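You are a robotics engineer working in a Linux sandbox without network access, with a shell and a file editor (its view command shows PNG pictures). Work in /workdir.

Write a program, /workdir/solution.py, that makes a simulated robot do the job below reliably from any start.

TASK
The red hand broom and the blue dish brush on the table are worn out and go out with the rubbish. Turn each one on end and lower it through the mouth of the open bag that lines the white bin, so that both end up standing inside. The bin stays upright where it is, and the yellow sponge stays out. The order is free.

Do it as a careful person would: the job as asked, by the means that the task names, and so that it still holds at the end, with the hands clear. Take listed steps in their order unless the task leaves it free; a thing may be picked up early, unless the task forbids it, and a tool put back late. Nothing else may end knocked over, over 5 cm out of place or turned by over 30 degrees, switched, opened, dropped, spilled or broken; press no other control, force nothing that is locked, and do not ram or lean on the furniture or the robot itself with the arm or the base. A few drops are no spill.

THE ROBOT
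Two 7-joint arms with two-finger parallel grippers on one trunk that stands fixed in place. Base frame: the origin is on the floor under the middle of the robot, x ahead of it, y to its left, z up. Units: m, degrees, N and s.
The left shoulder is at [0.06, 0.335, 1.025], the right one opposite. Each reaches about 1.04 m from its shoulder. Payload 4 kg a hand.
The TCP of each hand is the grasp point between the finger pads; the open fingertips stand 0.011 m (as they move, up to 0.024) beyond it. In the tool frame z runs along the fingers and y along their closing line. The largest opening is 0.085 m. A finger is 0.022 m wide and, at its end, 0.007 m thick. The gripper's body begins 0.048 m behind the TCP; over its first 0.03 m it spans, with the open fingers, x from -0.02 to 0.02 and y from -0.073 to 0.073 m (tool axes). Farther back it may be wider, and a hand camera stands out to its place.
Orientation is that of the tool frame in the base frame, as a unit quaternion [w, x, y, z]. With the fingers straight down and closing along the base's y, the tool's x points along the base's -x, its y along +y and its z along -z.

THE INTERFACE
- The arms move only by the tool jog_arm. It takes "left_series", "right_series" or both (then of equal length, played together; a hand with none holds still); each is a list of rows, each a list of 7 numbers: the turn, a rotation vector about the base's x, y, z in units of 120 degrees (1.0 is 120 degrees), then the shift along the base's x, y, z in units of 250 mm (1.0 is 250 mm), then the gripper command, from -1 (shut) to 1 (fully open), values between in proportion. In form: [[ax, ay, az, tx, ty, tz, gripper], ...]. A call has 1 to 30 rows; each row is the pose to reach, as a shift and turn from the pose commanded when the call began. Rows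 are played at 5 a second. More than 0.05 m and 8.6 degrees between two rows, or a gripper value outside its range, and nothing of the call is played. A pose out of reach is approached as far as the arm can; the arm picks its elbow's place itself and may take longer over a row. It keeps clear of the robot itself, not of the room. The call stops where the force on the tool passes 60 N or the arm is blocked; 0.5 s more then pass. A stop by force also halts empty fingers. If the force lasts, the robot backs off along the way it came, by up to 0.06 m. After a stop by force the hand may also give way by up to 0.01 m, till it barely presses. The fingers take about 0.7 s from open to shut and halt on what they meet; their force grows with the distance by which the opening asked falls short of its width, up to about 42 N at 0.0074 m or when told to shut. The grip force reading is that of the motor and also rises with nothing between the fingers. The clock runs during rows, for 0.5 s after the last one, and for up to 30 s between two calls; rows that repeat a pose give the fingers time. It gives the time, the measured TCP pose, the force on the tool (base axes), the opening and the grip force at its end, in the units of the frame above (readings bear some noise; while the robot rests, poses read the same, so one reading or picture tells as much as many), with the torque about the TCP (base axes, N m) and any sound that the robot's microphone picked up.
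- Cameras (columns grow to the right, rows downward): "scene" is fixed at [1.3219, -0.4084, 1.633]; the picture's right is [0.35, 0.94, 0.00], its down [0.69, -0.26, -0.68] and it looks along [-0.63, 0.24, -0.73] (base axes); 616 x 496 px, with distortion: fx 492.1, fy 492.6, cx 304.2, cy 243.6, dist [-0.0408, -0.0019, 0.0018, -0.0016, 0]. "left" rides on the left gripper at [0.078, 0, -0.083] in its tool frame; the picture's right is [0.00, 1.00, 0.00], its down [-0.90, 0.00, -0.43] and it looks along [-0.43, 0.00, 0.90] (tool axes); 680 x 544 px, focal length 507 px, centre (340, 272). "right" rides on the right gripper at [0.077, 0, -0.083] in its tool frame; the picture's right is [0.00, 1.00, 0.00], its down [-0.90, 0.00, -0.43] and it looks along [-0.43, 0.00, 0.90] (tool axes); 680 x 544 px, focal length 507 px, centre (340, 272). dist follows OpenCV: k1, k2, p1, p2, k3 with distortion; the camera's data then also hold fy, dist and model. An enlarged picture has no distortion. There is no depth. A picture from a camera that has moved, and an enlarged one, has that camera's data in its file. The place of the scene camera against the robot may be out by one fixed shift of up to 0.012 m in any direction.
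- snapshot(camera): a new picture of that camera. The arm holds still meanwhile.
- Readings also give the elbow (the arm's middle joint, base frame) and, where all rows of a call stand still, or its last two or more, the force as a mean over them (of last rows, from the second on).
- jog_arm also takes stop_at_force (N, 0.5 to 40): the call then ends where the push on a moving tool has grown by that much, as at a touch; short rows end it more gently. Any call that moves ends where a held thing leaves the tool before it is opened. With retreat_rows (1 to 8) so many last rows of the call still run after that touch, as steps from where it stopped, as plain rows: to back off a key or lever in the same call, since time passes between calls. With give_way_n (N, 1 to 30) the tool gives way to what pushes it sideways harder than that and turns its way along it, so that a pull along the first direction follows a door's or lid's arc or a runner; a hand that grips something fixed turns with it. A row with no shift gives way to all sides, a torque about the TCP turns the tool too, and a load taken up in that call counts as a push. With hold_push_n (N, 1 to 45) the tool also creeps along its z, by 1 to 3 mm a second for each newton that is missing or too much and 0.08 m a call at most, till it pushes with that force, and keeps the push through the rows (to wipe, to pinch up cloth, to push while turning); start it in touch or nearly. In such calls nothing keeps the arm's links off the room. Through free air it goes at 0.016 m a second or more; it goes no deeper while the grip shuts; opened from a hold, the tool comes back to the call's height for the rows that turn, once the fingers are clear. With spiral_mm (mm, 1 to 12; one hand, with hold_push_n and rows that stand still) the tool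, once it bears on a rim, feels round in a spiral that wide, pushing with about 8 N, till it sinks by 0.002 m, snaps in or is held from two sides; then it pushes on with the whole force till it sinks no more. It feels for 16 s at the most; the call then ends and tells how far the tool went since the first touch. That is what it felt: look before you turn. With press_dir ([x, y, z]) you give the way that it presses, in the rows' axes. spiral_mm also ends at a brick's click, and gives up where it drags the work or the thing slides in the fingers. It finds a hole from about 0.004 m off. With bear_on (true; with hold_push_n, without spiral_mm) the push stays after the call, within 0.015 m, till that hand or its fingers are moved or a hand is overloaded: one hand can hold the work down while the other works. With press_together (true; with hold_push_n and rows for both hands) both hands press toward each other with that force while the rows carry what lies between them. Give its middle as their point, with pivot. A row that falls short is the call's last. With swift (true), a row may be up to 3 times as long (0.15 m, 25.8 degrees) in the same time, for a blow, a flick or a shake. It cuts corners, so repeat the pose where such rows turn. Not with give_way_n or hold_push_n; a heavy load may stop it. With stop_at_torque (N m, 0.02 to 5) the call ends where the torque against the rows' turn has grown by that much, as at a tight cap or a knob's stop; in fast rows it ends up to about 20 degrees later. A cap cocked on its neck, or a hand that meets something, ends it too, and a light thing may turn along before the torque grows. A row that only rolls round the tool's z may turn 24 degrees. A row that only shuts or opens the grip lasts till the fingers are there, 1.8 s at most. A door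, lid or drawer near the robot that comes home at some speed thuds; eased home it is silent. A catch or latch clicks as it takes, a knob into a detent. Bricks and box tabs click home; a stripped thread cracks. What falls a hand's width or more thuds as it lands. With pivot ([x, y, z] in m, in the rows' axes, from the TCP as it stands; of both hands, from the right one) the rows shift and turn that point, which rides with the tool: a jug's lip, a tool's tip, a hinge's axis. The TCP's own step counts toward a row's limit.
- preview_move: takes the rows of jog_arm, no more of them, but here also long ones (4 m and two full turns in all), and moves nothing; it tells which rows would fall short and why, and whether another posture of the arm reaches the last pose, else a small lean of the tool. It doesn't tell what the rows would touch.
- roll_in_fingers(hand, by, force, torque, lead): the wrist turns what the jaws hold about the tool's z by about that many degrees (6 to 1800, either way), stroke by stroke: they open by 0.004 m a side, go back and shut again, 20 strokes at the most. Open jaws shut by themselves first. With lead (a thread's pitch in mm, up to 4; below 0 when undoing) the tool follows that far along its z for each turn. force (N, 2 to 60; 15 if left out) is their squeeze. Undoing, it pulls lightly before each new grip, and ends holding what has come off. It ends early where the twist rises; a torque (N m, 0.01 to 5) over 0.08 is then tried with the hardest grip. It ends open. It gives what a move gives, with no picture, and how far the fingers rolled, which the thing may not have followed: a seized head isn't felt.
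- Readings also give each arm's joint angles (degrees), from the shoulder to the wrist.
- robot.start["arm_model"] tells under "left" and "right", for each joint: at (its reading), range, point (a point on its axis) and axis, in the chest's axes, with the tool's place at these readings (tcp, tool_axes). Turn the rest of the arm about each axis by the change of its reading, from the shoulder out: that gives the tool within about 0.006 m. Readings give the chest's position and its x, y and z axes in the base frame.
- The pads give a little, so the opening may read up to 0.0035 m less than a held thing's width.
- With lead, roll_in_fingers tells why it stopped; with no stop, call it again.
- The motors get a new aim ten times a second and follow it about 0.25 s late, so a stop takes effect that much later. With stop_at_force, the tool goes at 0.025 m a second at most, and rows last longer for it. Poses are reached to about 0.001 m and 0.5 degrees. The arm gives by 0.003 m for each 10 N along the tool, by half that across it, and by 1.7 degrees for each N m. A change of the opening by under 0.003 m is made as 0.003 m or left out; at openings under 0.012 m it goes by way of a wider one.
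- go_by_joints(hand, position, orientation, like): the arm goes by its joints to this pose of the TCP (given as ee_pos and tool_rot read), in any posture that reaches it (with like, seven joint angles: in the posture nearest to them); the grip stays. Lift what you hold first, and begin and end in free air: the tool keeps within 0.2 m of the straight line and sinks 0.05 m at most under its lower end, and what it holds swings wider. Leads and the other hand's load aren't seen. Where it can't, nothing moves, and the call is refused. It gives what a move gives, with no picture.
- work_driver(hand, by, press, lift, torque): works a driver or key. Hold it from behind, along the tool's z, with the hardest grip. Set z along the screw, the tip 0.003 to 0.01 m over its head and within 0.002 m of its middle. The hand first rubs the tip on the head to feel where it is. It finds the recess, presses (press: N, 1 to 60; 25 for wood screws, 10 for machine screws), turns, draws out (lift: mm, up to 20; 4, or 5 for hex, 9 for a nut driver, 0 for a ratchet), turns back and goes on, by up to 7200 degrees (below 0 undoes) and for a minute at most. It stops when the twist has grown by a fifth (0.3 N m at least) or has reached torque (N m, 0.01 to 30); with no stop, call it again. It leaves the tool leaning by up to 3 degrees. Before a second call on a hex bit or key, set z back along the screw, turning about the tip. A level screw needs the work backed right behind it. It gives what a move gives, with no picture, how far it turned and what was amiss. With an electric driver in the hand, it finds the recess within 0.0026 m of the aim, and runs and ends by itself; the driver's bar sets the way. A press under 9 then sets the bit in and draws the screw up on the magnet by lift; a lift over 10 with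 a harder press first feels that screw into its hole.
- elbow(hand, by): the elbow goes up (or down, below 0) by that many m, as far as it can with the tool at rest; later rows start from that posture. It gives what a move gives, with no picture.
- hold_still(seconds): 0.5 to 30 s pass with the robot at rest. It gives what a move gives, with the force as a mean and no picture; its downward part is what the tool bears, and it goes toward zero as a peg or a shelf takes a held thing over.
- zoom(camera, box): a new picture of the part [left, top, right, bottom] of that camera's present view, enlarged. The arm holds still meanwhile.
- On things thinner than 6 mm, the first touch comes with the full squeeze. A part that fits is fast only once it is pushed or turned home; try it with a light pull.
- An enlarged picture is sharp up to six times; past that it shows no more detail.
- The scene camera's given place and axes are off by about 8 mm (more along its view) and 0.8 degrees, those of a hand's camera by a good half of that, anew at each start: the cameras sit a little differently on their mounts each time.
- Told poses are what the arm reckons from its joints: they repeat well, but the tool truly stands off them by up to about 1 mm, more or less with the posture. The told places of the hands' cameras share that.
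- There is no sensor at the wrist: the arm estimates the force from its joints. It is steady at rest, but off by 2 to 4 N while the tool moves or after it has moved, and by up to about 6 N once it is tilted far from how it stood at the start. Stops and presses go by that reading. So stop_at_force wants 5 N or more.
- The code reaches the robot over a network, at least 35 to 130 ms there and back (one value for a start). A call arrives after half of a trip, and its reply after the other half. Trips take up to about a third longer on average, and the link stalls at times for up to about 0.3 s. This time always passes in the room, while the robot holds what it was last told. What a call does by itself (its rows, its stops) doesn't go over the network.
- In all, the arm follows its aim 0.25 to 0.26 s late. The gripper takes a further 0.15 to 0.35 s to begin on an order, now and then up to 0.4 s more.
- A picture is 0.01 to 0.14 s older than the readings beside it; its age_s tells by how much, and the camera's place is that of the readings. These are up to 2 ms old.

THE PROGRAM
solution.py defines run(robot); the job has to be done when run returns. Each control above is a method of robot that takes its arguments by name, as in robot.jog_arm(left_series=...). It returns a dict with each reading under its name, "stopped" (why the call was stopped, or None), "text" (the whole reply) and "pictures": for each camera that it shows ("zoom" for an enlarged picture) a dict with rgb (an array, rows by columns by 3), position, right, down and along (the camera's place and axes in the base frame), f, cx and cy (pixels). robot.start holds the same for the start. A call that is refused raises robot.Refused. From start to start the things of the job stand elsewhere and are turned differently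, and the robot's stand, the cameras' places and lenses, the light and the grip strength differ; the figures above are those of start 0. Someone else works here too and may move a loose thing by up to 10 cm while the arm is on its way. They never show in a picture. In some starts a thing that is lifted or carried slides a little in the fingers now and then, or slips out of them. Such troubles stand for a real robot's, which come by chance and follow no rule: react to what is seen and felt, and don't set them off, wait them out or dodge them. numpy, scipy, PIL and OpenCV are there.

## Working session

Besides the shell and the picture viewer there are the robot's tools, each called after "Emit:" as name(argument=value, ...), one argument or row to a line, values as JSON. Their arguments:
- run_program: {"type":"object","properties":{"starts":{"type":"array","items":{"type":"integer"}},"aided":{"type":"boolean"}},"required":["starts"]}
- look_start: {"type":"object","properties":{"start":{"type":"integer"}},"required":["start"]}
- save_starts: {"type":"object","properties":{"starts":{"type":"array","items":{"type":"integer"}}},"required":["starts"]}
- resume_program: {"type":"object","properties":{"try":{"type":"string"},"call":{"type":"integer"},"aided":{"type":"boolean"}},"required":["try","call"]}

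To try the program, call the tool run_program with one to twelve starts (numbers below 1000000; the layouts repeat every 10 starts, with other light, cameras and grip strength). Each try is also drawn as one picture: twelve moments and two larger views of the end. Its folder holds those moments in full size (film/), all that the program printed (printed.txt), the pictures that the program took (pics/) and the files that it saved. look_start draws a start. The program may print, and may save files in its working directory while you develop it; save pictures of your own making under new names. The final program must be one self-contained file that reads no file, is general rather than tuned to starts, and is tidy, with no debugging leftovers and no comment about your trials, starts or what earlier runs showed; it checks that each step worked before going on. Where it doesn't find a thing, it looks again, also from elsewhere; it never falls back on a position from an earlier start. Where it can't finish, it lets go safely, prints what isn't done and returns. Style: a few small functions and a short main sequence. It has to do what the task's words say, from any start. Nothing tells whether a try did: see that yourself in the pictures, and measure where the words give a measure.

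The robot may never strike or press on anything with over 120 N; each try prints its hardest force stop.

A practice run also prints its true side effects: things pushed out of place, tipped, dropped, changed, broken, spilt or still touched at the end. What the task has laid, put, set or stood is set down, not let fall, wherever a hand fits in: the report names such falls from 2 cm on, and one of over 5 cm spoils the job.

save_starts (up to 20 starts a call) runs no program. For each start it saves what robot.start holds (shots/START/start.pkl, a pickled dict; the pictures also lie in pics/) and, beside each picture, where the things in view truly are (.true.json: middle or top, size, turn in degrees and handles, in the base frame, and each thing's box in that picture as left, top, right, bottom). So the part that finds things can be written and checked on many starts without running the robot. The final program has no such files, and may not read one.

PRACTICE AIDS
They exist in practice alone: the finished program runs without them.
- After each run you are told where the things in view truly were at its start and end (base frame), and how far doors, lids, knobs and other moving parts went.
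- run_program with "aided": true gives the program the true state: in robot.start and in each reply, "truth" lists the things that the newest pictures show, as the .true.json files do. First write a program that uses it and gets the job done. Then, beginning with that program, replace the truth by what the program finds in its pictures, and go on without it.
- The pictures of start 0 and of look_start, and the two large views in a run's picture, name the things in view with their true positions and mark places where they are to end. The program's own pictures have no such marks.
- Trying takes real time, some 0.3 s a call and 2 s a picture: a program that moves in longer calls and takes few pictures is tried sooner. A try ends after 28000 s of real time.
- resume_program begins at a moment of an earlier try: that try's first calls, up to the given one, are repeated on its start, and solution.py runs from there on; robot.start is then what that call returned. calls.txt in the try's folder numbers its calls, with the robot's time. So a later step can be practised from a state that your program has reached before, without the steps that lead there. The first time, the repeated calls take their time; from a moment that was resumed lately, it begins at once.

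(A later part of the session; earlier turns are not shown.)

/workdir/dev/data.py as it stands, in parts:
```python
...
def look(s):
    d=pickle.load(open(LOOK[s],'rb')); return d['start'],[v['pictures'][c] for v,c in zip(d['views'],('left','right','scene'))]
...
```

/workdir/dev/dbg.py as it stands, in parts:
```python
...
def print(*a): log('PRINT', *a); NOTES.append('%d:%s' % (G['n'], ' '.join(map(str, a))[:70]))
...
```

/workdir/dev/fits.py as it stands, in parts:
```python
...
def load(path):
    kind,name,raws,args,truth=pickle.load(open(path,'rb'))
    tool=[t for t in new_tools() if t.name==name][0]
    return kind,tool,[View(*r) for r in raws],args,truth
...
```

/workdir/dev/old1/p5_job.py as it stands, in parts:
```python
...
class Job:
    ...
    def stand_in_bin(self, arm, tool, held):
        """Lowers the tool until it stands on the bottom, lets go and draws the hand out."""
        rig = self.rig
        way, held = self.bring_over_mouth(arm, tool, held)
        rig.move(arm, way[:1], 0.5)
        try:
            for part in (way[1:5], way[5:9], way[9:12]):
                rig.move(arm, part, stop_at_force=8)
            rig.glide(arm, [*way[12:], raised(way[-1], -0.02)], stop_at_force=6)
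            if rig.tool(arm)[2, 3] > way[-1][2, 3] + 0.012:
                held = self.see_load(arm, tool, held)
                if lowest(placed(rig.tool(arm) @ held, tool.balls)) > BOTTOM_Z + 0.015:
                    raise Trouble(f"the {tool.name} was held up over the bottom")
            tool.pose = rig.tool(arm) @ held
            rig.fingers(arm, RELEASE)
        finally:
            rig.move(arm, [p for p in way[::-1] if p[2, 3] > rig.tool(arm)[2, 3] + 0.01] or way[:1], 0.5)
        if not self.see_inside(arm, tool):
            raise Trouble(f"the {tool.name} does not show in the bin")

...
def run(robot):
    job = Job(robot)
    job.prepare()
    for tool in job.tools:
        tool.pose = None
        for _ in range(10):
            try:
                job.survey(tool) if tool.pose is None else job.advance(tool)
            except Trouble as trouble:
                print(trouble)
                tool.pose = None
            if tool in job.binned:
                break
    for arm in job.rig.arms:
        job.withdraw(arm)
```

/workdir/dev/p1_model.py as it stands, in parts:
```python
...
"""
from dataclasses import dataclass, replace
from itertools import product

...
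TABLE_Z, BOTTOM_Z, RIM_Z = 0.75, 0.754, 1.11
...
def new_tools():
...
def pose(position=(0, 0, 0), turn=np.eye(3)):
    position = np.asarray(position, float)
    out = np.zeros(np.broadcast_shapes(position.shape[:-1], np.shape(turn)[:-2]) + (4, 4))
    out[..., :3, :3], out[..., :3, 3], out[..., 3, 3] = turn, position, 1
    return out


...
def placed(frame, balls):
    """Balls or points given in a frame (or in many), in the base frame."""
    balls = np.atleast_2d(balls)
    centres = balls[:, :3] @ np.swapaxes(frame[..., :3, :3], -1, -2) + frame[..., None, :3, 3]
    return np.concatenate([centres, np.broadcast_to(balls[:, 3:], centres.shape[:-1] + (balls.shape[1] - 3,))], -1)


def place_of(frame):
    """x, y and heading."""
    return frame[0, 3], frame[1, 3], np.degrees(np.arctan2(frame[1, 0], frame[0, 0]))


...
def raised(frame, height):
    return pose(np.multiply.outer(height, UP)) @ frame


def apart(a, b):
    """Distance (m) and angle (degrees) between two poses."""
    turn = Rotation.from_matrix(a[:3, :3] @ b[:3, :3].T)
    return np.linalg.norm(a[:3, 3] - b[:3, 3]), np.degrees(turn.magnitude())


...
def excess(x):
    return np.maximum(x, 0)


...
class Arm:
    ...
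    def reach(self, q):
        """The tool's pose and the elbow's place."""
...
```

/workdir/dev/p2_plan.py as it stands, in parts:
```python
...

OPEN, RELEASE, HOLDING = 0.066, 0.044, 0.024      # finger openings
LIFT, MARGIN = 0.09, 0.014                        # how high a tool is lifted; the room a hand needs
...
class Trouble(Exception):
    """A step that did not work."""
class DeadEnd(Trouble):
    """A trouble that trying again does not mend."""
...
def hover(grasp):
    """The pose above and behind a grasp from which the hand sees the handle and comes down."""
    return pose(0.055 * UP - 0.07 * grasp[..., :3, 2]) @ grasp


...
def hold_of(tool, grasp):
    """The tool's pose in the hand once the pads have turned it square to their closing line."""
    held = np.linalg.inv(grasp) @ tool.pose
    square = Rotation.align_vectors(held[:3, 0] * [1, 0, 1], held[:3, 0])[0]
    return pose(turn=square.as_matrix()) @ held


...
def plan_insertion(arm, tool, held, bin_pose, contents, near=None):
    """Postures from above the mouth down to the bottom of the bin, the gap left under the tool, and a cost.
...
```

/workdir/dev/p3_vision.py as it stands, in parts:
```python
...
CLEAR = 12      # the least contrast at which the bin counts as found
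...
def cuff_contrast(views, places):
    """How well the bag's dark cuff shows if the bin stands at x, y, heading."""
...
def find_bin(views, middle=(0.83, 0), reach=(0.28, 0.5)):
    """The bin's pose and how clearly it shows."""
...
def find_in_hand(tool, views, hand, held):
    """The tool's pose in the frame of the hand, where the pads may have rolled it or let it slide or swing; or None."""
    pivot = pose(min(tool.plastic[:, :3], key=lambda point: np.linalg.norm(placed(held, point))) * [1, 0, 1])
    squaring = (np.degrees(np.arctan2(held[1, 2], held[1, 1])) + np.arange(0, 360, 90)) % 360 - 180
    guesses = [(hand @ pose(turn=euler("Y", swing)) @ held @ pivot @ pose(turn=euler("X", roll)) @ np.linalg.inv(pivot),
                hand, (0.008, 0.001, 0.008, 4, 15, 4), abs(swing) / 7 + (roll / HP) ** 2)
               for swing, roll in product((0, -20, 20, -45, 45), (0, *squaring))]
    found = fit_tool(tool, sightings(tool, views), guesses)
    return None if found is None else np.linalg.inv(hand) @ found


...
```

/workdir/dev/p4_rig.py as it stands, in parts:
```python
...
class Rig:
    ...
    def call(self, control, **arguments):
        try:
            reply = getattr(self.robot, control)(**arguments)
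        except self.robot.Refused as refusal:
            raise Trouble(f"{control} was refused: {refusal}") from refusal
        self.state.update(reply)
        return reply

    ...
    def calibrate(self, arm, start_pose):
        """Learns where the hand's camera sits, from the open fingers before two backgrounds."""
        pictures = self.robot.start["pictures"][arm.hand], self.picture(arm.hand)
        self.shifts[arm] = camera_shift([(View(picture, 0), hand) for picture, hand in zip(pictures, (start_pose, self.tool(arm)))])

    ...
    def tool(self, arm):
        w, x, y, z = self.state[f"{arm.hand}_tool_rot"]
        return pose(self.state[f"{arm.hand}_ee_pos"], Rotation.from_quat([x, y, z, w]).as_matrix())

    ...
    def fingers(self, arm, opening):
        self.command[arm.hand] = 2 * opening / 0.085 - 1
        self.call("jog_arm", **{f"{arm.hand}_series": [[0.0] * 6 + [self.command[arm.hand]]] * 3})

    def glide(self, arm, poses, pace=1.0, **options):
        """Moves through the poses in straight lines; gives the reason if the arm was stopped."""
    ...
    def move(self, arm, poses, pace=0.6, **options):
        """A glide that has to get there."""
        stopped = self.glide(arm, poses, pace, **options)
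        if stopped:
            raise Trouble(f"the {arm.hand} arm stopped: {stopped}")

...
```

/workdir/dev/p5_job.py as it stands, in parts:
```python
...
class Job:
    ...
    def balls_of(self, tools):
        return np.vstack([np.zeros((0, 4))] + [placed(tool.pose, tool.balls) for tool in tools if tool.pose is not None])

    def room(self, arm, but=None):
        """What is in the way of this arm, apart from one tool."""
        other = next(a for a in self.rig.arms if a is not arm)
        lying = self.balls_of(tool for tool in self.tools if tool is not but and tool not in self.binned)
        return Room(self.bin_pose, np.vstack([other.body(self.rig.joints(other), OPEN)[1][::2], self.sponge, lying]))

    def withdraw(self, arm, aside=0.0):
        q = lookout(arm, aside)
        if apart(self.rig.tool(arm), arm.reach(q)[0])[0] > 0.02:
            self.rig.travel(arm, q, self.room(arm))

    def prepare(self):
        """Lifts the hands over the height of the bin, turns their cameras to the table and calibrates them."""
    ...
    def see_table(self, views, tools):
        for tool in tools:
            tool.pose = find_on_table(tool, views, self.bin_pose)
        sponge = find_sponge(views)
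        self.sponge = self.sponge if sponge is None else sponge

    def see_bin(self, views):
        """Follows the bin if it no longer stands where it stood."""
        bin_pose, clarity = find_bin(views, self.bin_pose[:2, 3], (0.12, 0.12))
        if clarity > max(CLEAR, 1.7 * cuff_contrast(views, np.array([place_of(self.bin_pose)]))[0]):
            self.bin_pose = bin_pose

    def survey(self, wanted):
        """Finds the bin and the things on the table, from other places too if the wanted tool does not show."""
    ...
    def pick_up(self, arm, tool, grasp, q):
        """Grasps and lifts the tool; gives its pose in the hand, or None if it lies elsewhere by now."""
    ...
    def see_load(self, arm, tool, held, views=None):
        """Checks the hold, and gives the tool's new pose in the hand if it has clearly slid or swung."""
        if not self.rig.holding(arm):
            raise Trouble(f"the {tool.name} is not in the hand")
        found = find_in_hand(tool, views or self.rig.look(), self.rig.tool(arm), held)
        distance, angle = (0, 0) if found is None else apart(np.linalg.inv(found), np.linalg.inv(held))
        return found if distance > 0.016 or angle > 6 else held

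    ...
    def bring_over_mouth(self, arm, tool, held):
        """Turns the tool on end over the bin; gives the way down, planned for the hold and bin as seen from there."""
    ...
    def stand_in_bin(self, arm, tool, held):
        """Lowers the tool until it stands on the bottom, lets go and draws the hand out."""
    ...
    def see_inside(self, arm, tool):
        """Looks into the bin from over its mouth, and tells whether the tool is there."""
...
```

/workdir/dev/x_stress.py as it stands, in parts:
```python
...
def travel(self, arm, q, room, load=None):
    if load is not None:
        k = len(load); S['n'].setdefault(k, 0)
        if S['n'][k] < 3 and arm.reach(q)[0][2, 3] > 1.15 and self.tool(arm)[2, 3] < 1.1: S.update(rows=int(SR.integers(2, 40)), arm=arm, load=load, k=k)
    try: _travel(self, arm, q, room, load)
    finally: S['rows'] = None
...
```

```bash
cd /workdir/dev; cat p4_rig.py p5_job.py; cat dbg.py x_stress.py build.sh
```

```text
# ---------------------------------------------------------------- moving

class Rig:
    """The robot with its newest readings."""

    def __init__(self, robot):
        self.robot, self.state = robot, dict(robot.start)
        self.arms = [Arm(hand, robot.start) for hand in HANDS]
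        self.command, self.shifts = dict.fromkeys(HANDS, 1.0), {}

    def call(self, control, **arguments):
        try:
            reply = getattr(self.robot, control)(**arguments)
        except self.robot.Refused as refusal:
            raise Trouble(f"{control} was refused: {refusal}") from refusal
        self.state.update(reply)
        return reply

    def picture(self, camera):
        return self.call("snapshot", camera=camera)["pictures"][camera]

    def calibrate(self, arm, start_pose):
        """Learns where the hand's camera sits, from the open fingers before two backgrounds."""
        pictures = self.robot.start["pictures"][arm.hand], self.picture(arm.hand)
        self.shifts[arm] = camera_shift([(View(picture, 0), hand) for picture, hand in zip(pictures, (start_pose, self.tool(arm)))])

    def look(self):
        shifts = {arm.hand: self.tool(arm)[:3, :3] @ shift for arm, shift in self.shifts.items()}
        return [View(self.picture(camera), error, shifts.get(camera, 0.0)) for camera, error in CAMERAS.items()]

    def tool(self, arm):
        w, x, y, z = self.state[f"{arm.hand}_tool_rot"]
        return pose(self.state[f"{arm.hand}_ee_pos"], Rotation.from_quat([x, y, z, w]).as_matrix())

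    def joints(self, arm):
        return np.array(self.state[f"{arm.hand}_joint angles"])

    def holding(self, arm):
        return self.command[arm.hand] < 0 and 0.005 < self.state[f"{arm.hand}_grip_width"] < 0.045 \
            and self.state[f"{arm.hand}_gripper_force"] > 5

    def fingers(self, arm, opening):
        self.command[arm.hand] = 2 * opening / 0.085 - 1
        self.call("jog_arm", **{f"{arm.hand}_series": [[0.0] * 6 + [self.command[arm.hand]]] * 3})

    def glide(self, arm, poses, pace=1.0, **options):
        """Moves through the poses in straight lines; gives the reason if the arm was stopped."""
        poses = list(poses)
        for _ in range(20):
            origin = here = self.tool(arm)
            rows = []
            while poses and len(rows) < 20:
                distance, angle = apart(here, poses[0])
                steps = max(1, int(np.ceil(max(distance / 0.04, angle / 8) / pace)))
                turn = Rotation.from_matrix(poses[0][:3, :3] @ here[:3, :3].T).as_rotvec() / steps
                here = pose(here[:3, 3] + (poses[0] - here)[:3, 3] / steps, Rotation.from_rotvec(turn).as_matrix() @ here[:3, :3])
                turned = Rotation.from_matrix(here[:3, :3] @ origin[:3, :3].T).as_rotvec(degrees=True)
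                rows.append(np.r_[turned / 120, (here - origin)[:3, 3] / 0.25, self.command[arm.hand]].tolist())
                poses = poses[1:] if steps == 1 else poses
            stopped = self.call("jog_arm", **{f"{arm.hand}_series": rows}, **options)["stopped"]
            if stopped:
                return stopped
            distance, angle = apart(self.tool(arm), here)
            if distance > 0.02 or angle > 8:
                return f"fell short by {distance:.3f} m and {angle:.0f} degrees"
            if not poses:
                break
        return None

    def take_posture(self, arm, q):
        """Swings the elbow to where it was planned, if the arm has chosen another place for it."""
        if np.abs(self.joints(arm) - q).max() > 15:
            target = arm.reach(q)[0]
            x, y, z, w = Rotation.from_matrix(target[:3, :3]).as_quat().tolist()
            self.call("go_by_joints", hand=arm.hand, position=target[:3, 3].tolist(), orientation=[w, x, y, z], like=q.tolist())

    def move(self, arm, poses, pace=0.6, **options):
        """A glide that has to get there."""
        stopped = self.glide(arm, poses, pace, **options)
        if stopped:
            raise Trouble(f"the {arm.hand} arm stopped: {stopped}")

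    def travel(self, arm, q, room, load=None):
        """Takes the arm through free air to a posture."""
        path = plan_route(arm, self.joints(arm), q, room, load)
        for part in (path[2:13:2], path[14::2]):
            self.move(arm, arm.reach(part)[0], 1.0 if load is None else 0.7)
            self.take_posture(arm, part[-1])
        if load is not None and not self.holding(arm):
            raise Trouble(f"the {arm.hand} hand lost its load")


# ---------------------------------------------------------------- the job

STEPS = 24      # the most looks and carries spent on a tool in one go


class Job:
    """The steps of the job, and what is known of the table."""

    def __init__(self, robot):
        self.rig, self.tools, self.binned = Rig(robot), new_tools(), []
        self.bin_pose, self.sponge = pose([0.85, 0, 0]), np.zeros((0, 4))

    def balls_of(self, tools):
        return np.vstack([np.zeros((0, 4))] + [placed(tool.pose, tool.balls) for tool in tools if tool.pose is not None])

    def room(self, arm, but=None):
        """What is in the way of this arm, apart from one tool."""
        other = next(a for a in self.rig.arms if a is not arm)
        lying = self.balls_of(tool for tool in self.tools if tool is not but and tool not in self.binned)
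        return Room(self.bin_pose, np.vstack([other.body(self.rig.joints(other), OPEN)[1][::2], self.sponge, lying]))

    def withdraw(self, arm, aside=0.0):
        q = lookout(arm, aside)
        if apart(self.rig.tool(arm), arm.reach(q)[0])[0] > 0.02:
            self.rig.travel(arm, q, self.room(arm))

    def prepare(self):
        """Lifts the hands over the height of the bin, turns their cameras to the table and calibrates them."""
        for arm in self.rig.arms:
            start_pose = self.rig.tool(arm)
            back = pose([-0.06, 0, 0.08]) @ start_pose
            self.rig.glide(arm, [back, raised(back, excess(RIM_Z + 0.08 - back[2, 3]))])
            self.withdraw(arm)
            self.rig.calibrate(arm, start_pose)

    def see_table(self, views, tools):
        for tool in tools:
            tool.pose = find_on_table(tool, views, self.bin_pose)
        sponge = find_sponge(views)
        self.sponge = self.sponge if sponge is None else sponge

    def see_bin(self, views):
        """Follows the bin if it no longer stands where it stood."""
        bin_pose, clarity = find_bin(views, self.bin_pose[:2, 3], (0.12, 0.12))
        if clarity > max(CLEAR, 1.7 * cuff_contrast(views, np.array([place_of(self.bin_pose)]))[0]):
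            self.bin_pose = bin_pose

    def survey(self, wanted):
        """Finds the bin and the things on the table, from other places too if the wanted tool does not show."""
        views = []
        for aside in (0.0, 0.13, -0.13):
            for arm in self.rig.arms:
                self.withdraw(arm, aside)
            views += self.rig.look()
            bin_pose, clarity = find_bin(views)
            if clarity > CLEAR:
                self.bin_pose = bin_pose
                self.see_table(views, [tool for tool in self.tools if tool not in self.binned])
                if wanted.pose is not None or self.see_inside(self.rig.arms[int(bin_pose[1, 3] < 0)], wanted):
                    return
        raise DeadEnd(f"the {wanted.name if clarity > CLEAR else 'bin'} was not found")

    def pick_up(self, arm, tool, grasp, q):
        """Grasps and lifts the tool; gives its pose in the hand, or None if it lies elsewhere by now."""
        rig, planned = self.rig, tool.pose
        rig.fingers(arm, OPEN)
        rig.travel(arm, q, self.room(arm))
        views = rig.look()
        self.see_bin(views)
        self.see_table(views, [tool])
        if tool.pose is None:
            raise Trouble(f"the {tool.name} is out of sight")
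        distance, angle = apart(tool.pose, planned)
        grasp = tool.pose @ np.linalg.inv(planned) @ grasp
        if distance > 0.03 or angle > 10 or self.room(arm, tool).gap(placed(grasp, hand_balls(OPEN))) < 0.008:
            return None
        held = np.linalg.inv(grasp) @ tool.pose
        try:
            rig.move(arm, [raised(grasp, 0.04)])
            rig.move(arm, [grasp], stop_at_force=9)
            rig.fingers(arm, 0)
            if apart(np.linalg.inv(self.see_load(arm, tool, held)), np.linalg.inv(held))[0] > 0.025:
                raise Trouble(f"the {tool.name} is not held where it should be")
        except Trouble:
            rig.fingers(arm, OPEN)
            rig.glide(arm, [hover(grasp)], 0.6)
            raise
        rig.glide(arm, [raised(grasp, LIFT)], 0.5)
        return self.see_load(arm, tool, held)

    def see_load(self, arm, tool, held, views=None):
        """Checks the hold, and gives the tool's new pose in the hand if it has clearly slid or swung."""
        if not self.rig.holding(arm):
            raise Trouble(f"the {tool.name} is not in the hand")
        found = find_in_hand(tool, views or self.rig.look(), self.rig.tool(arm), held)
        distance, angle = (0, 0) if found is None else apart(np.linalg.inv(found), np.linalg.inv(held))
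        return found if distance > 0.016 or angle > 6 else held

    def lay_down(self, arm, tool, held, target, q):
        """Carries the tool to a place on the table; wherever it gets, it lowers it until it rests before letting go."""
        rig = self.rig
        try:
            rig.travel(arm, q, self.room(arm, tool), placed(held, tool.balls))
            held = self.see_load(arm, tool, held)
            rig.move(arm, [raised(target, TABLE_Z + 0.025 - lowest(placed(target @ held, tool.balls)))], 0.5)
        finally:
            if rig.holding(arm):
                hand = rig.tool(arm)
                rig.glide(arm, [raised(hand, TABLE_Z - 0.002 - lowest(placed(hand @ held, tool.balls)))], stop_at_force=6)
                rig.fingers(arm, OPEN)
                rig.glide(arm, [hover(rig.tool(arm))], 0.6)
        self.see_table(rig.look(), [tool])

    def bring_over_mouth(self, arm, tool, held):
        """Turns the tool on end over the bin; gives the way down, planned for the hold and bin as seen from there."""
        rig, contents = self.rig, self.balls_of(self.binned)
        path, drop, cost = plan_insertion(arm, tool, held, self.bin_pose, contents)
        for tries in range(4):
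            if drop > 0.03 or cost > 0.3:
                break
            distance, angle = apart(rig.tool(arm), arm.reach(path[0])[0])
            if distance > 0.03 or angle > 10:
                rig.travel(arm, path[0], self.room(arm, tool), placed(held, tool.balls))
            elif tries:
                return arm.reach(path)[0], held
            views = rig.look()
            held = self.see_load(arm, tool, held, views)
            self.see_bin(views)
            path, drop, cost = plan_insertion(arm, tool, held, self.bin_pose, contents, path[-1])
        raise Trouble(f"the hand cannot follow the {tool.name} into the bin")

    def stand_in_bin(self, arm, tool, held):
        """Lowers the tool until it stands on the bottom, lets go and draws the hand out."""
        rig = self.rig
        for _ in range(2):
            way, held = self.bring_over_mouth(arm, tool, held)
            rig.move(arm, way[:1], 0.5)
            for part, force in ((way[1:5], 8), (way[5:9], 8), (way[9:12], 8), ([*way[12:], raised(way[-1], -0.02)], 6)):
                if rig.glide(arm, part, stop_at_force=force):
                    break
            depth = rig.tool(arm)[2, 3]
            if depth < way[-1][2, 3] + 0.03 or not rig.holding(arm):
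                rig.fingers(arm, RELEASE)
            rig.move(arm, [p for p in way[::-1] if p[2, 3] > depth + 0.01] or way[:1], 0.5)
            if not rig.holding(arm):
                if self.see_inside(arm, tool):
                    return
                raise Trouble(f"the {tool.name} does not show in the bin")
        raise Trouble(f"the {tool.name} was held up on its way down")

    def see_inside(self, arm, tool):
        """Looks into the bin from over its mouth, and tells whether the tool is there."""
        q = over_bin(arm, self.bin_pose)
        if q is not None:
            self.use(arm)
            self.rig.fingers(arm, 0.085)
            self.rig.travel(arm, q, self.room(arm, tool))
        views = self.rig.look()
        for other in self.binned:
            found = find_in_bin(other, views, self.bin_pose)
            other.pose = other.pose if found is None else found
        tool.pose = find_in_bin(tool, views, self.bin_pose)
        if tool.pose is not None:
            self.binned.append(tool)
        return tool in self.binned

    def takers(self, tool):
        """The arms that can put the tool into the bin, the one on its side of the bin first."""
        held = np.linalg.inv(end_grasps(tool)[0]) @ tool.pose
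        costs = {arm: plan_insertion(arm, tool, held, self.bin_pose, self.balls_of(self.binned))[2] for arm in self.rig.arms}
        able = [arm for arm, cost in costs.items() if cost < max(0.075, 1.3 * min(costs.values()))]
        return sorted(able, key=lambda arm: arm.side * (self.bin_pose[1, 3] - tool.pose[1, 3]))

    def use(self, arm):
        for other in self.rig.arms:
            if other is not arm:
                self.withdraw(other)

    def carry(self, tool, arm, grasp, q, *new_place):
        """Takes the tool to a new place on the table, or else into the bin; it is put back if that fails."""
        self.use(arm)
        held = self.pick_up(arm, tool, grasp, q)
        if held is not None and new_place:
            self.lay_down(arm, tool, held, *new_place)
        elif held is not None:
            try:
                self.stand_in_bin(arm, tool, held)
            finally:
                if self.rig.holding(arm):
                    self.lay_down(arm, tool, held, grasp, q)

    def next_step(self, tool):
        """A plan to take the tool into the bin, else to lay it ready for that, else to get it into the open."""
        arms, ways = self.rig.arms, ways_to_lie(tool)
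        takers = self.takers(ways[0])
        for arm in takers:
            plan = plan_end_grasp(arm, tool, self.room(arm, tool))
            if plan:
                return arm, *plan
        ready = [(arm, lying, end_grasps(lying)[0]) for arm, lying in product(takers, ways)]
        in_the_open = [(arm, lying, grasps(lying, tool.holds[0], (90,), (0,))[0]) for arm, lying in product(arms, ways)]
        for arm, lying, next_grasp in ready + in_the_open:
            room = self.room(arm, tool)
            plan = plan_relaying(sorted(arms, key=lambda a: a is not arm), tool, better_places(arm, lying, next_grasp, room), room)
            if plan:
                return plan
        raise DeadEnd(f"no hand can take the {tool.name} where it lies")

    def throw_out(self, tool):
        """Works on a tool until it is in the bin; after each trouble it is looked for anew."""
        tool.pose = None
        for _ in range(STEPS):
            try:
                if tool.pose is None:
                    self.survey(tool)
                else:
                    self.carry(tool, *self.next_step(tool))
            except Trouble as trouble:
                print(trouble)
                tool.pose = None
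                if isinstance(trouble, DeadEnd):
                    return
            if tool in self.binned:
                return

    def finish(self):
        """Draws the hands back and tells what is not done."""
        for arm in self.rig.arms:
            try:
                self.withdraw(arm)
            except Trouble as trouble:
                print(trouble)
        for tool in self.tools:
            if tool not in self.binned:
                print(f"Not done: the {tool.name} is not in the bin.")
            elif abs(tool.pose[2, 0]) < np.cos(np.radians(50)):
                print(f"Not done: the {tool.name} lies in the bin and does not stand.")


def run(robot):
    job = Job(robot)
    job.prepare()
    for tool in 2 * job.tools:
        if tool not in job.binned:
            job.throw_out(tool)
    job.finish()


# ======== debug tail
import pickle, time, traceback
np.set_printoptions(precision=3, suppress=True, linewidth=200)
DEBUG = {}; TRUTH = {}; G = {'n': 0, 'rig': None, 'k': 0}
NAME = {'dish brush': 'dish brush', 'hand broom': 'hand brush'}
LOG = open('log.txt', 'w'); NOTES = []; _print = print
def log(*a):
    _print('[%3d %5.1f]' % (G['n'], G['rig'].state['time_s']), *a, file=LOG, flush=True)
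def print(*a): log('PRINT', *a); NOTES.append('%d:%s' % (G['n'], ' '.join(map(str, a))[:70]))
_call = Rig.call
def call(self, control, **kw):
    G['rig'] = self; rep = _call(self, control, **kw); G['n'] += 1
    for t in rep.get('truth', []):
        if 'centre' in t:
            old = TRUTH.get(t['name'])
            if old and t['name'] in ('rubbish bin', 'sponge') and np.abs(np.subtract(old['centre'], t['centre'])).max() > 0.0015: print('!! MOVED', t['name'], old['centre'], t['centre'], t['yaw'], t['tilt'])
            TRUTH[t['name']] = dict(t, at=G['n'])
    if rep.get('stopped'): log('stopped:', control, rep['stopped'][:90], [(rep.get(h + '_ee_pos'), rep.get(h + '_wrist_force')) for h in HANDS if h + '_series' in kw])
    if 'sound' in rep.get('text', '').lower(): log('SOUND', [l for l in rep['text'].split('\n') if 'sound' in l.lower()])
    return rep
Rig.call = call
_View = View.__init__
def vinit(self, *a): _View(self, *a); self.raw = a
View.__init__ = vinit
def d3(P): return '%s yaw %4.0f tilt %3.0f lean %2.0f' % (P[:3, 3], place_of(P)[2], np.degrees(np.arccos(np.clip(P[2, 2], -1, 1))), np.degrees(np.arccos(abs(P[2, 0]))))
def versus(tool, P):
    t = TRUTH.get(NAME[tool.name]); fresh = t and t['at'] > G['n'] - 3
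    if P is None: return 'NONE cover %.2f' % DEBUG.get('cover', -1) + (' truth %s' % t['centre'] if fresh else '')
    other = [c for c, F in zip(DEBUG['score'], DEBUG['frames']) if apart(F, P)[1] > 30] or [99]
    s = d3(P) + ' cost %.0f cov %.2f marg %.1f' % (DEBUG['cost'][DEBUG['best']], DEBUG['cover'], min(other) - DEBUG['score'].min())
    if fresh:
        e = (1000 * (P[:3, 3] - t['centre'])).round().astype(int)
        s += ' | err %s true yaw %.0f tilt %.0f%s' % (e, t['yaw'], t['tilt'], ' !!ERR' if np.abs(e).max() > 15 else '')
    return s
def keep(kind, tool, views, *args):
    G['k'] += 1; t = TRUTH.get(NAME[tool.name])
    if G.get('aided'): pickle.dump((kind, tool.name, [v.raw for v in views], args, t if t and t['at'] > G['n'] - 3 else None), open('fit_%02d_%s.pkl' % (G['k'], kind), 'wb'))
_t, _h, _b, _fb, _pi, _pt, _pe = find_on_table, find_in_hand, find_in_bin, find_bin, plan_insertion, plan_relaying, plan_end_grasp
def find_on_table(tool, views, *a):
    P = _t(tool, views, *a); keep('table', tool, views, *a); log(G['k'], 'table', tool.name, versus(tool, P)); return P
def find_in_hand(tool, views, hand, held):
    H = _h(tool, views, hand, held); keep('hand', tool, views, hand, held); r = G['rig'].state
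    al = lambda H: 'alpha %.0f tcp %s' % (np.degrees(np.arctan2(H[0, 0], H[2, 0])), (1000 * np.linalg.inv(H)[:3, 3]).round())
    log(G['k'], 'hand', al(held), '->', 'None' if H is None else al(H), 'w', [(r[h + '_grip_width'], r[h + '_gripper_force']) for h in HANDS if G['rig'].command[h] < -0.9], versus(tool, None if H is None else hand @ H)); return H
def find_in_bin(tool, views, *a):
    P = _b(tool, views, *a); keep('bin', tool, views, *a); log(G['k'], 'inbin', tool.name, versus(tool, P)); return P
def find_bin(views, *a):
    B, c = _fb(views, *a); t = TRUTH.get('rubbish bin')
    log('bin', len(views), np.array(place_of(B)), 'clarity %.0f' % c, '' if not t else 'err %s %.1f' % ((1000 * (B[:2, 3] - t['centre'][:2])).round(), (place_of(B)[2] - t['yaw'] + 90) % 180 - 90)); return B, c
def plan_insertion(arm, tool, held, B, contents, *a):
    path, drop, cost = _pi(arm, tool, held, B, contents, *a); F, body = arm.body(path, RELEASE); load = placed(F @ held, tool.balls)
    log('insertion', arm.hand, 'drop %.3f cost %.3f gaps %.3f %.3f cont %.3f' % (drop, cost, gap_to_bin(body, B, 'wall').min(), gap_to_bin(load, B, 'wall').min(), gap_between(np.concatenate([body, load], -2), contents).min()), 'q', path[-1].round().astype(int), 'corner', DEBUG['corner'], 'foot', placed(F[-1] @ held, (0.13, 0, 0.01))[0, :2], 'z %.3f' % F[-1][2, 3]); return path, drop, cost
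def plan_relaying(*a):
    r = _pt(*a); log('relaying', len(a[2]), r and (r[0].hand, r[1][:3, 3], r[3][:3, 3])); return r
_fingers = Rig.fingers
def fingers(self, arm, opening):
    def tr():
        if G['aided']: self.call('snapshot', camera='scene'); self.call('snapshot', camera=arm.hand); return {k[:4]: (t['centre'], t['yaw'], t['tilt'], t.get('handles')) for k, t in TRUTH.items() if 'brush' in k and t['at'] > G['n'] - 2 and t['centre'][2] > 0.792}
    if opening == RELEASE and G.get('verbose'): log('release at', self.tool(arm)[:3, 3], 'F', self.state[arm.hand + '_wrist_force'], tr())
    _fingers(self, arm, opening)
    if opening == RELEASE and G.get('verbose'): log('released', tr())
Rig.fingers = fingers
_run = run
def run(robot):
    G['aided'] = 'truth' in robot.start
    for t in robot.start.get('truth', []):
        if 'centre' in t: TRUTH[t['name']] = dict(t, at=0)
    G['verbose'] = True
    try: _run(robot)
    finally: _print(' | '.join(NOTES))
    log('END', {k: (t['centre'], t['tilt'], t.get('handles')) for k, t in TRUTH.items() if 'brush' in k}, 'cpu %.0f' % time.process_time())


# ======== practice only: let go at a random moment of a carry to exercise the recovery
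SR = np.random.default_rng(); S = {'rows': None, 'n': {}}
_travel = Rig.travel
def travel(self, arm, q, room, load=None):
    if load is not None:
        k = len(load); S['n'].setdefault(k, 0)
        if S['n'][k] < 3 and arm.reach(q)[0][2, 3] > 1.15 and self.tool(arm)[2, 3] < 1.1: S.update(rows=int(SR.integers(2, 40)), arm=arm, load=load, k=k)
    try: _travel(self, arm, q, room, load)
    finally: S['rows'] = None
Rig.travel = travel
_call2 = Rig.call
def call2(self, control, **kw):
    if S['rows'] is None or control != 'jog_arm': return _call2(self, control, **kw)
    arm = S['arm']; rows = kw[arm.hand + '_series']
    if S['rows'] >= len(rows): S['rows'] -= len(rows); return _call2(self, control, **kw)
    k = S['rows']; S['rows'] = None; S['n'][S['k']] += 1; o = self.tool(arm); r = np.array(rows[min(k + 2, len(rows) - 1)])
    rows = rows[:k] + [x[:6] + [2 * 0.03 / 0.085 - 1] for x in (rows + [rows[-1]] * 4)[k:k + 4]]
    rep = _call2(self, control, **{arm.hand + '_series': rows})
    L = placed(pose(o[:3, 3] + 0.25 * r[3:6], Rotation.from_rotvec(120 * r[:3], degrees=True).as_matrix() @ o[:3, :3]), S['load'])
    _call2(self, 'hold_still', seconds=2); self.fingers(arm, 0); t = _call2(self, 'snapshot', camera='scene')['truth']
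    name = 'dish brush' if S['k'] == len(new_tools()[0].balls) else 'hand brush'
    log('DROP', name, '|', *L[:, :3].mean(0).round(3), '|', *((L[0, :3] - L[-1, :3]) / 0.25).round(2), '| %.3f |' % (lowest(L) - TABLE_Z), [x['centre'] for x in t if x['name'] == name])
    return dict(rep, stopped='practice drop')
Rig.call = call2
#!/bin/bash
cd /workdir/dev
if [ "$1" = final ]; then cat p1_model.py p2_plan.py p3_vision.py p4_rig.py p5_job.py | grep -v 'DEBUG' > ../solution.py
else cat p1_model.py p2_plan.py p3_vision.py p4_rig.py p5_job.py dbg.py $@ > ../solution.py; fi
python3 -m py_compile ../solution.py && wc -l ../solution.py
```

```bash
cd /workdir/dev; cp -r /workdir/dev /workdir/dev_bak_ctx; python3 - <<'E'
import re
s=open('p3_vision.py').read()
s=s.replace("(roll / HP) ** 2","(roll / 60) ** 2")
open('p3_vision.py','w').write(s)
s=open('p4_rig.py').read()
s=s.replace("self.move(arm, arm.reach(part)[0], 1.0 if load is None else 0.7)","self.move(arm, arm.reach(part)[0], 1.0)")
s=s.replace('''        self.command[arm.hand] = 2 * opening / 0.085 - 1
        self.call("jog_arm", **{f"{arm.hand}_series": [[0.0] * 6 + [self.command[arm.hand]]] * 3})''','''        command = 2 * opening / WIDEST - 1
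        if command != self.command[arm.hand]:
            self.command[arm.hand] = command
            self.call("jog_arm", **{f"{arm.hand}_series": [[0.0] * 6 + [command]] * 3})''')
open('p4_rig.py','w').write(s)
s=open('p2_plan.py').read()
s=s.replace("OPEN, RELEASE, HOLDING = 0.066, 0.044, 0.024      # finger openings","WIDEST, OPEN, RELEASE, HOLDING = 0.085, 0.066, 0.044, 0.024     # finger openings")
open('p2_plan.py','w').write(s)
s=open('p5_job.py').read()
s=s.replace("        held = np.linalg.inv(grasp) @ tool.pose\n        try:","        held = hold_of(tool, grasp)\n        try:")
s=s.replace("self.rig.fingers(arm, 0.085)","self.rig.fingers(arm, WIDEST)")
s=s.replace('''        for aside in (0.0, 0.13, -0.13):
            for arm in self.rig.arms:
                self.withdraw(arm, aside)''','''        for aside in islice(self.viewpoints, 3):
            for arm in self.rig.arms:
                self.rig.fingers(arm, WIDEST)
                self.withdraw(arm, aside)''')
s=s.replace('''        self.bin_pose, self.sponge = pose([0.85, 0, 0]), np.zeros((0, 4))
''','''        self.bin_pose, self.sponge = pose([0.85, 0, 0]), np.zeros((0, 4))
        self.viewpoints = cycle((0.0, 0.13, -0.13))
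''')
s=s.replace('''                rig.fingers(arm, OPEN)
                rig.glide(arm, [hover(rig.tool(arm))], 0.6)
        self.see_table''','''                tool.pose = rig.tool(arm) @ held
                rig.fingers(arm, OPEN)
                rig.glide(arm, [hover(rig.tool(arm))], 0.6)
        self.see_table''')
open('p5_job.py','w').write(s)
s=open('p1_model.py').read()
s=s.replace("from itertools import product","from itertools import cycle, islice, product")
open('p1_model.py','w').write(s)
E
cat t_ins.py; cat t_hand.py | head -50; cat fits.py | head -30
```

```text
from t_tool import *
def rest_pose(tool,P,corner):
    ends=placed(P,[(tool.balls[:,0].max(),0,.01),(tool.balls[:,0].min(),0,.01)]); f=ends[0]; L=np.linalg.norm(ends[1]-f); d=corner-f[:2]
    R=Rotation.align_vectors([np.r_[d,np.sqrt(L*L-d@d)]],[ends[1]-f])[0].as_matrix(); return pose(f,R)@pose(-f)@P
def show(a,tool,held,B,cont,label):
    t=time.time(); path,drop,cost=plan_insertion(a,tool,held,B,cont); F,body=a.body(path,RELEASE); load=placed(F@held,tool.balls); P=F[-1]@held; c=DEBUG['corner']
    R=rest_pose(tool,P,c); loc=lambda p:(1000*(p[:2]-B[:2,3])@B[:2,:2]).round(); foot=placed(P,(tool.balls[:,0].max(),0,.01))[0]
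    off=np.degrees(np.angle(complex(*-P[:2,0])/complex(*(c-foot[:2])))); hd=np.degrees(np.angle(complex(*F[-1][:2,2])/complex(*(c-foot[:2]))))
    print('%s %-5s %-5s drop %2.0f cost %.3f gaps %2.0f %2.0f cont %3.0f corner %s foot %s lean %2.0f side %3.0f fwd %3.0f off %3.0f hand %4.0f final %2.0f step %2.0f'%(label,tool.name[:4],a.hand,1000*drop,cost,1000*gap_to_bin(body,B,'wall').min(),1000*gap_to_bin(load,B,'wall').min(),1000*gap_between(np.concatenate([body,load],-2),cont).min(),np.sign(loc(c)),loc(foot),np.degrees(np.arccos(-P[2,0])),np.degrees(np.arcsin(P[2,1])),np.degrees(np.arcsin(P[2,2])),off,hd,np.degrees(np.arccos(-R[2,0])),np.abs(np.diff(path,axis=0)).max()))
    return placed(R,tool.balls)
if __name__=='__main__':
  for i in (0,1,2,3,4,5,6,8,9):
    st,v=look(i); arms=[Arm(h,st) for h in HANDS]; tools=new_tools(); x,y,yaw=LAY[i][0]; B=pose([x,y,0],euler('Z',yaw)); H=[]
    for tool,(x,y,yaw),z in zip(tools,LAY[i][:0:-1],(.77,.789)):
        tool.pose=pose([x,y,z],euler('Z',yaw)); H.append(np.linalg.inv(end_grasps(tool)[0])@tool.pose)
    show(arms[0],tools[0],H[0],B,np.zeros((0,4)),'L%d'%i)
    cont=show(arms[1],tools[0],H[0],B,np.zeros((0,4)),'L%d'%i)
    for a in arms: show(a,tools[1],H[1],B,cont,'  ')
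from fits import *
from multiprocessing import Pool
def one(p):
    kind,tool,views,(hand,held),t=load(p)
    if not t or t['centre'][2]<.75 or (hand[2,2]<-.3 and hand[2,0]>0 and .93<hand[2,3]<1.05 and abs((hand@held)[2,0])>.8): return
    hp=(-.065,0,-.006) if tool.name[0]=='d' else (-.086,0,.024)
    def err(P):
        c=P[:3,3]-t['centre']; h=placed(P,hp)[0]-t['handles'][0]; f=1000*(c+(c-h)*1.5); ax=f@P[:3,0]; return abs(ax),np.linalg.norm(f-ax*P[:3,0])
    H=find_in_hand(tool,views,hand,held); d,a=(0,0) if H is None else apart(np.linalg.inv(H),np.linalg.inv(held))
    return p[14:-9],err(hand@held),err(hand@(held if H is None else H)),err(hand@(H if d>.016 or a>6 else held)),'%s %.0f>%.0f/%.0f'%(tool.name[0],*[np.degrees(np.arccos((hand@X)[2,2])) for X in(held,held if H is None else H)],t['tilt']),a
if __name__=='__main__':
    R=[r for r in Pool(2).map(one,sorted(glob.glob('/workdir/runs/02[3-9]*/fit_*_hand.pkl'))) if r]; R=[r for r in R if r[1][1]<90 and r[1][0]<40]
    for k,n in((1,'prior'),(2,'fit'),(3,'used')): print(n,np.percentile([r[k] for r in R],[50,90,97,100],axis=0).T.round().astype(int).tolist(),end=' ')
    print(len(R),[r[0] for r in R if r[3][1]>r[1][1]+15])
    if 'v' in sys.argv: print(' | '.join('%s %d>%d %s'%(r[0].replace('start','').replace('fit_',''),r[1][1],r[3][1],r[4]) for r in R if max(r[1][1],r[3][1])>17 or r[5]>25))
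from data import *
import time,sys
import os
DEBUG={}; HP=eval(os.environ.get("P","4"))
for f in ('p1_model','p2_plan','p3_vision'): exec(open('/workdir/dev/'+f+'.py').read())
def load(path):
    kind,name,raws,args,truth=pickle.load(open(path,'rb'))
    tool=[t for t in new_tools() if t.name==name][0]
    return kind,tool,[View(*r) for r in raws],args,truth
def fit(kind,tool,views,args):
    if kind=='table': return find_on_table(tool,views,*args)
    if kind=='bin': return find_in_bin(tool,views,*args)
    H=find_in_hand(tool,views,*args); return None if H is None else args[0]@H
def overlay(view,tool,P,truth=None,half=272,zoom=.75):
    im=np.uint8(255*(np.clip(np.exp(view.tones)-3,0,255)/255)**.6); im=cv2.resize(im,None,fx=zoom,fy=zoom)
    for l in patches(view,tool.colour)[1]:
        l=(l*zoom).astype(int); im[l[:,1],l[:,0]]=(0,255,0)
    def pr(p):
        d=(np.atleast_2d(p)[:,:3]-view.position)@view.matrix.T; return d[:,:2]/d[:,2:]*zoom,d[:,2]
    c=None
    if P is not None:
        B=placed(P,tool.plastic); uv,z=pr(B); m=np.zeros(im.shape[:2],np.uint8)
        for (u,v),zz,r in zip(uv,z,B[:,3]):
            if zz>.01 and abs(u)<5000 and abs(v)<5000: cv2.circle(m,(int(u*8),int(v*8)),int(8*zoom*507*r/zz),1,-1,8,3)
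        for l in cv2.findContours(m,cv2.RETR_EXTERNAL,cv2.CHAIN_APPROX_NONE)[0]: im[l[:,0,1],l[:,0,0]]=(255,255,0)
        c=pr(P[:3,3])[0][0]
    if truth:
        c=pr(truth['centre'])[0][0]
        if abs(c).max()<5000: cv2.drawMarker(im,tuple(int(x) for x in c),(255,0,255),0,12)
    h=int(half*zoom)
```

```bash
cd /workdir/dev; python3 - <<'E'
s=open('p5_job.py').read()
s=s.replace('''        self.viewpoints = cycle((0.0, 0.13, -0.13))
''','')
a=s.index('    def survey('); b=s.index('    def pick_up(')
s=s[:a]+'''    def survey(self, wanted):
        """Finds the bin and the things on the table, from other places too unless the wanted tool plainly lies there."""
        views = []
        for aside in (0.0, 0.13, -0.13):
            for arm in self.rig.arms:
                self.rig.fingers(arm, WIDEST)
                self.withdraw(arm, aside)
            views += self.rig.look()
            bin_pose, clarity = find_bin(views)
            if clarity < CLEAR:
                continue
            self.bin_pose, wanted.pose = bin_pose, None
            self.see_table(views, [tool for tool in self.tools if tool not in self.binned])
            if wanted.pose is None:
                if self.see_inside(self.rig.arms[int(bin_pose[1, 3] < 0)], wanted):
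                    return
            elif aside or wanted.pose[2, 2] > 0.9:
                return
        raise DeadEnd(f"the {wanted.name if clarity >= CLEAR else 'bin'} was not found")

'''+s[b:]
a=s.index('    def bring_over_mouth('); b=s.index('    def stand_in_bin(')
s=s[:a]+'''    def bring_over_mouth(self, arm, tool, held):
        """Turns the tool on end over the bin; gives the way down, planned for the hold and bin as seen from there."""
        rig, contents, near = self.rig, self.balls_of(self.binned), None
        for _ in range(4):
            path, drop, cost = plan_insertion(arm, tool, held, self.bin_pose, contents, near)
            if drop > 0.03 or cost > 0.3:
                break
            distance, angle = apart(rig.tool(arm), arm.reach(path[0])[0])
            if near is not None and distance < 0.03 and angle < 10:
                return arm.reach(path)[0], held
            rig.travel(arm, path[0], self.room(arm, tool), placed(held, tool.balls))
            views, planned, near = rig.look(), held, path[-1]
            held = self.see_load(arm, tool, held, views)
            if not self.see_bin(views) and held is planned:
                return arm.reach(path)[0], held
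        raise Trouble(f"the hand cannot follow the {tool.name} into the bin")

'''+s[b:]
s=s.replace('''        """Follows the bin if it no longer stands where it stood."""
        bin_pose, clarity = find_bin(views, self.bin_pose[:2, 3], (0.12, 0.12))
        if clarity > max(CLEAR, 1.7 * cuff_contrast(views, np.array([place_of(self.bin_pose)]))[0]):
            self.bin_pose = bin_pose
''','''        """Follows the bin if it no longer stands where it stood, and tells whether that is so."""
        bin_pose, clarity = find_bin(views, self.bin_pose[:2, 3], (0.12, 0.12))
        moved = clarity > max(CLEAR, 1.7 * cuff_contrast(views, np.array([place_of(self.bin_pose)]))[0])
        self.bin_pose = bin_pose if moved else self.bin_pose
        return moved
''')
s=s.replace('''    job.prepare()
    for tool''','''    for arm in job.rig.arms:
        with reporting():
            job.prepare(arm)
    for tool''')
s=s.replace('''    def prepare(self):
        """Lifts the hands over the height of the bin, turns their cameras to the table and calibrates them."""
        for arm in self.rig.arms:
            start_pose = self.rig.tool(arm)
            back = pose([-0.06, 0, 0.08]) @ start_pose
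            self.rig.glide(arm, [back, raised(back, excess(RIM_Z + 0.08 - back[2, 3]))])
            self.withdraw(arm)
            self.rig.calibrate(arm, start_pose)
''','''    def prepare(self, arm):
        """Lifts the hand over the height of the bin, turns its camera to the table and calibrates it."""
        start_pose = self.rig.tool(arm)
        back = pose([-0.06, 0, 0.08]) @ start_pose
        self.rig.glide(arm, [back, raised(back, excess(RIM_Z + 0.08 - back[2, 3]))])
        self.withdraw(arm)
        self.rig.calibrate(arm, start_pose)
''')
s=s.replace('''            try:
                self.withdraw(arm)
            except Trouble as trouble:
                print(trouble)
''','''            with reporting():
                self.withdraw(arm)
''')
s=s.replace('''

class Job:''','''

@contextmanager
def reporting():
    """Prints a trouble and goes on."""
    try:
        yield
    except Trouble as trouble:
        print(trouble)


class Job:''')
open('p5_job.py','w').write(s)
s=open('p1_model.py').read()
s=s.replace("from itertools import cycle, islice, product","from itertools import product").replace("from dataclasses","from contextlib import contextmanager\nfrom dataclasses")
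open('p1_model.py','w').write(s)
s=open('x_stress.py').read()
s=s.replace("k = len(load);","k = bool(load[:, 3].max() > 0.015);").replace("name = 'dish brush' if S['k'] == len(new_tools()[0].balls) else 'hand brush'","name = 'hand brush' if S['k'] else 'dish brush'")
open('x_stress.py','w').write(s)
E
export OMP_NUM_THREADS=1 OPENBLAS_NUM_THREADS=1; time python3 t_ins.py; ./build.sh
```

```text
L0 dish  left  drop 54 cost 0.262 gaps  5  8 cont 945 corner [1. 1.] foot [ 15. -33.] lean  3 side  -3 fwd  -1 off  68 hand  175 final 39 step  5
L0 dish  right drop  0 cost 0.040 gaps 15 28 cont 945 corner [ 1. -1.] foot [37.  3.] lean 12 side  -1 fwd  12 off  -0 hand    9 final 27 step  3
   hand  left  drop 33 cost 0.168 gaps  7 20 cont  12 corner [-1. -1.] foot [16. 14.] lean  9 side   5 fwd   8 off  48 hand   10 final 35 step  6
   hand  right drop  0 cost 0.034 gaps 19 13 cont  52 corner [-1. -1.] foot [-42. -14.] lean  9 side   1 fwd   9 off  -2 hand   -7 final 20 step  3
L1 dish  left  drop  1 cost 0.057 gaps 12 17 cont 945 corner [-1. -1.] foot [ 13. -18.] lean  9 side  -2 fwd   8 off  -2 hand   16 final 36 step  3
L1 dish  right drop  1 cost 0.057 gaps 12 17 cont 945 corner [ 1. -1.] foot [-14. -18.] lean  9 side   2 fwd   8 off   2 hand  -16 final 36 step  3
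   hand  left  drop  1 cost 0.042 gaps 13 11 cont  21 corner [-1. -1.] foot [-52.  -0.] lean 10 side   4 fwd  10 off  12 hand  -12 final 21 step  3
   hand  right drop  6 cost 0.075 gaps 11  7 cont  17 corner [-1. -1.] foot [-57.  13.] lean 17 side   2 fwd  16 off  37 hand   26 final 22 step  9
L2 dish  left  drop  0 cost 0.040 gaps 16 28 cont 945 corner [ 1. -1.] foot [38.  4.] lean 11 side  -2 fwd  11 off  -1 hand   13 final 27 step  3
L2 dish  right drop -0 cost 0.052 gaps 17 30 cont 945 corner [1. 1.] foot [4. 5.] lean  8 side   0 fwd   8 off   1 hand   -2 final 33 step  3
   hand  left  drop  1 cost 0.061 gaps 13  9 cont  19 corner [ 1. -1.] foot [-32. -23.] lean 12 side   4 fwd  11 off   4 hand  -21 final 34 step  5
   hand  right drop  2 cost 0.072 gaps 12 12 cont  14 corner [1. 1.] foot [-56.  19.] lean 14 side  -5 fwd  13 off  -0 hand   28 final 41 step  6
L3 dish  left  drop  0 cost 0.040 gaps 15 28 cont 945 corner [-1.  1.] foot [-37.  -3.] lean 12 side  -2 fwd  11 off   0 hand   10 final 27 step  4
L3 dish  right drop  0 cost 0.039 gaps 16 28 cont 945 corner [-1. -1.] foot [-38.   3.] lean 11 side   2 fwd  11 off   0 hand  -11 final 27 step  4
   hand  left  drop  1 cost 0.051 gaps 17 12 cont  19 corner [-1.  1.] foot [13. 22.] lean 11 side   3 fwd  10 off   4 hand  -13 final 30 step  4
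   hand  right drop  1 cost 0.057 gaps 14 13 cont  19 corner [-1. -1.] foot [ 27. -19.] lean 11 side  -3 fwd  11 off   1 hand   19 final 33 step  4
L4 dish  left  drop  0 cost 0.039 gaps 15 28 cont 945 corner [-1. -1.] foot [-37.   3.] lean 12 side   2 fwd  11 off   0 hand   -9 final 27 step  4
L4 dish  right drop  0 cost 0.040 gaps 15 28 cont 945 corner [ 1. -1.] foot [37.  3.] lean 12 side  -1 fwd  12 off  -0 hand    9 final 27 step  3
   hand  left  drop  0 cost 0.033 gaps 19 13 cont  51 corner [-1. -1.] foot [-41. -15.] lean  9 side   1 fwd   9 off  -3 hand   -7 final 20 step  4
   hand  right drop  0 cost 0.034 gaps 18 13 cont  51 corner [-1. -1.] foot [-42. -14.] lean  9 side   1 fwd   9 off  -2 hand   -7 final 20 step  3
L5 dish  left  drop  0 cost 0.039 gaps 15 28 cont 945 corner [-1.  1.] foot [-37.  -3.] lean 12 side  -2 fwd  11 off  -0 hand   10 final 27 step  4
L5 dish  right drop  0 cost 0.039 gaps 15 28 cont 945 corner [-1. -1.] foot [-37.   3.] lean 12 side   2 fwd  11 off   0 hand  -10 final 27 step  4
   hand  left  drop  1 cost 0.051 gaps 17 12 cont  19 corner [-1.  1.] foot [13. 22.] lean 11 side   3 fwd  10 off   4 hand  -13 final 30 step  4
   hand  right drop  1 cost 0.052 gaps 17 12 cont  19 corner [-1.  1.] foot [13. 22.] lean 11 side   3 fwd  10 off   4 hand  -13 final 30 step  3
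L6 dish  left  drop  0 cost 0.040 gaps 15 28 cont 945 corner [-1. -1.] foot [-37.   3.] lean 12 side   1 fwd  12 off   0 hand   -9 final 27 step  3
L6 dish  right drop  0 cost 0.040 gaps 15 28 cont 945 corner [ 1. -1.] foot [37.  3.] lean 12 side  -1 fwd  12 off  -0 hand    9 final 27 step  3
   hand  left  drop  0 cost 0.033 gaps 19 13 cont  50 corner [-1. -1.] foot [-42. -15.] lean  9 side   1 fwd   9 off  -2 hand   -7 final 20 step  3
   hand  right drop  2 cost 0.049 gaps 12  7 cont  39 corner [-1. -1.] foot [-45.  -1.] lean 14 side   0 fwd  14 off  11 hand    9 final 21 step  3
L8 dish  left  drop  0 cost 0.039 gaps 15 28 cont 945 corner [ 1. -1.] foot [37.  3.] lean 12 side  -2 fwd  11 off  -0 hand   10 final 27 step  4
L8 dish  right drop -0 cost 0.041 gaps 17 25 cont 945 corner [1. 1.] foot [43. -9.] lean 10 side   4 fwd  10 off   4 hand  -25 final 28 step  4
   hand  left  drop  1 cost 0.051 gaps 17 12 cont  18 corner [ 1. -1.] foot [-13. -21.] lean 11 side   3 fwd  10 off   3 hand  -13 final 30 step  4
   hand  right drop  1 cost 0.053 gaps 16 13 cont  21 corner [1. 1.] foot [-19.  20.] lean 11 side  -3 fwd  11 off  -1 hand   16 final 32 step  3
L9 dish  left  drop  0 cost 0.039 gaps 15 28 cont 945 corner [-1.  1.] foot [-37.  -3.] lean 12 side  -2 fwd  11 off  -0 hand   10 final 27 step  4
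L9 dish  right drop  0 cost 0.039 gaps 15 28 cont 945 corner [-1. -1.] foot [-37.   3.] lean 12 side   2 fwd  11 off   0 hand  -10 final 27 step  4
   hand  left  drop  1 cost 0.051 gaps 17 12 cont  19 corner [-1.  1.] foot [13. 22.] lean 11 side   3 fwd  10 off   4 hand  -13 final 30 step  4
   hand  right drop  1 cost 0.052 gaps 17 12 cont  19 corner [-1.  1.] foot [13. 22.] lean 11 side   3 fwd  10 off   4 hand  -14 final 30 step  3
1156 ../solution.py
real	0m25.396s
user	0m22.332s
sys	0m2.824s
```

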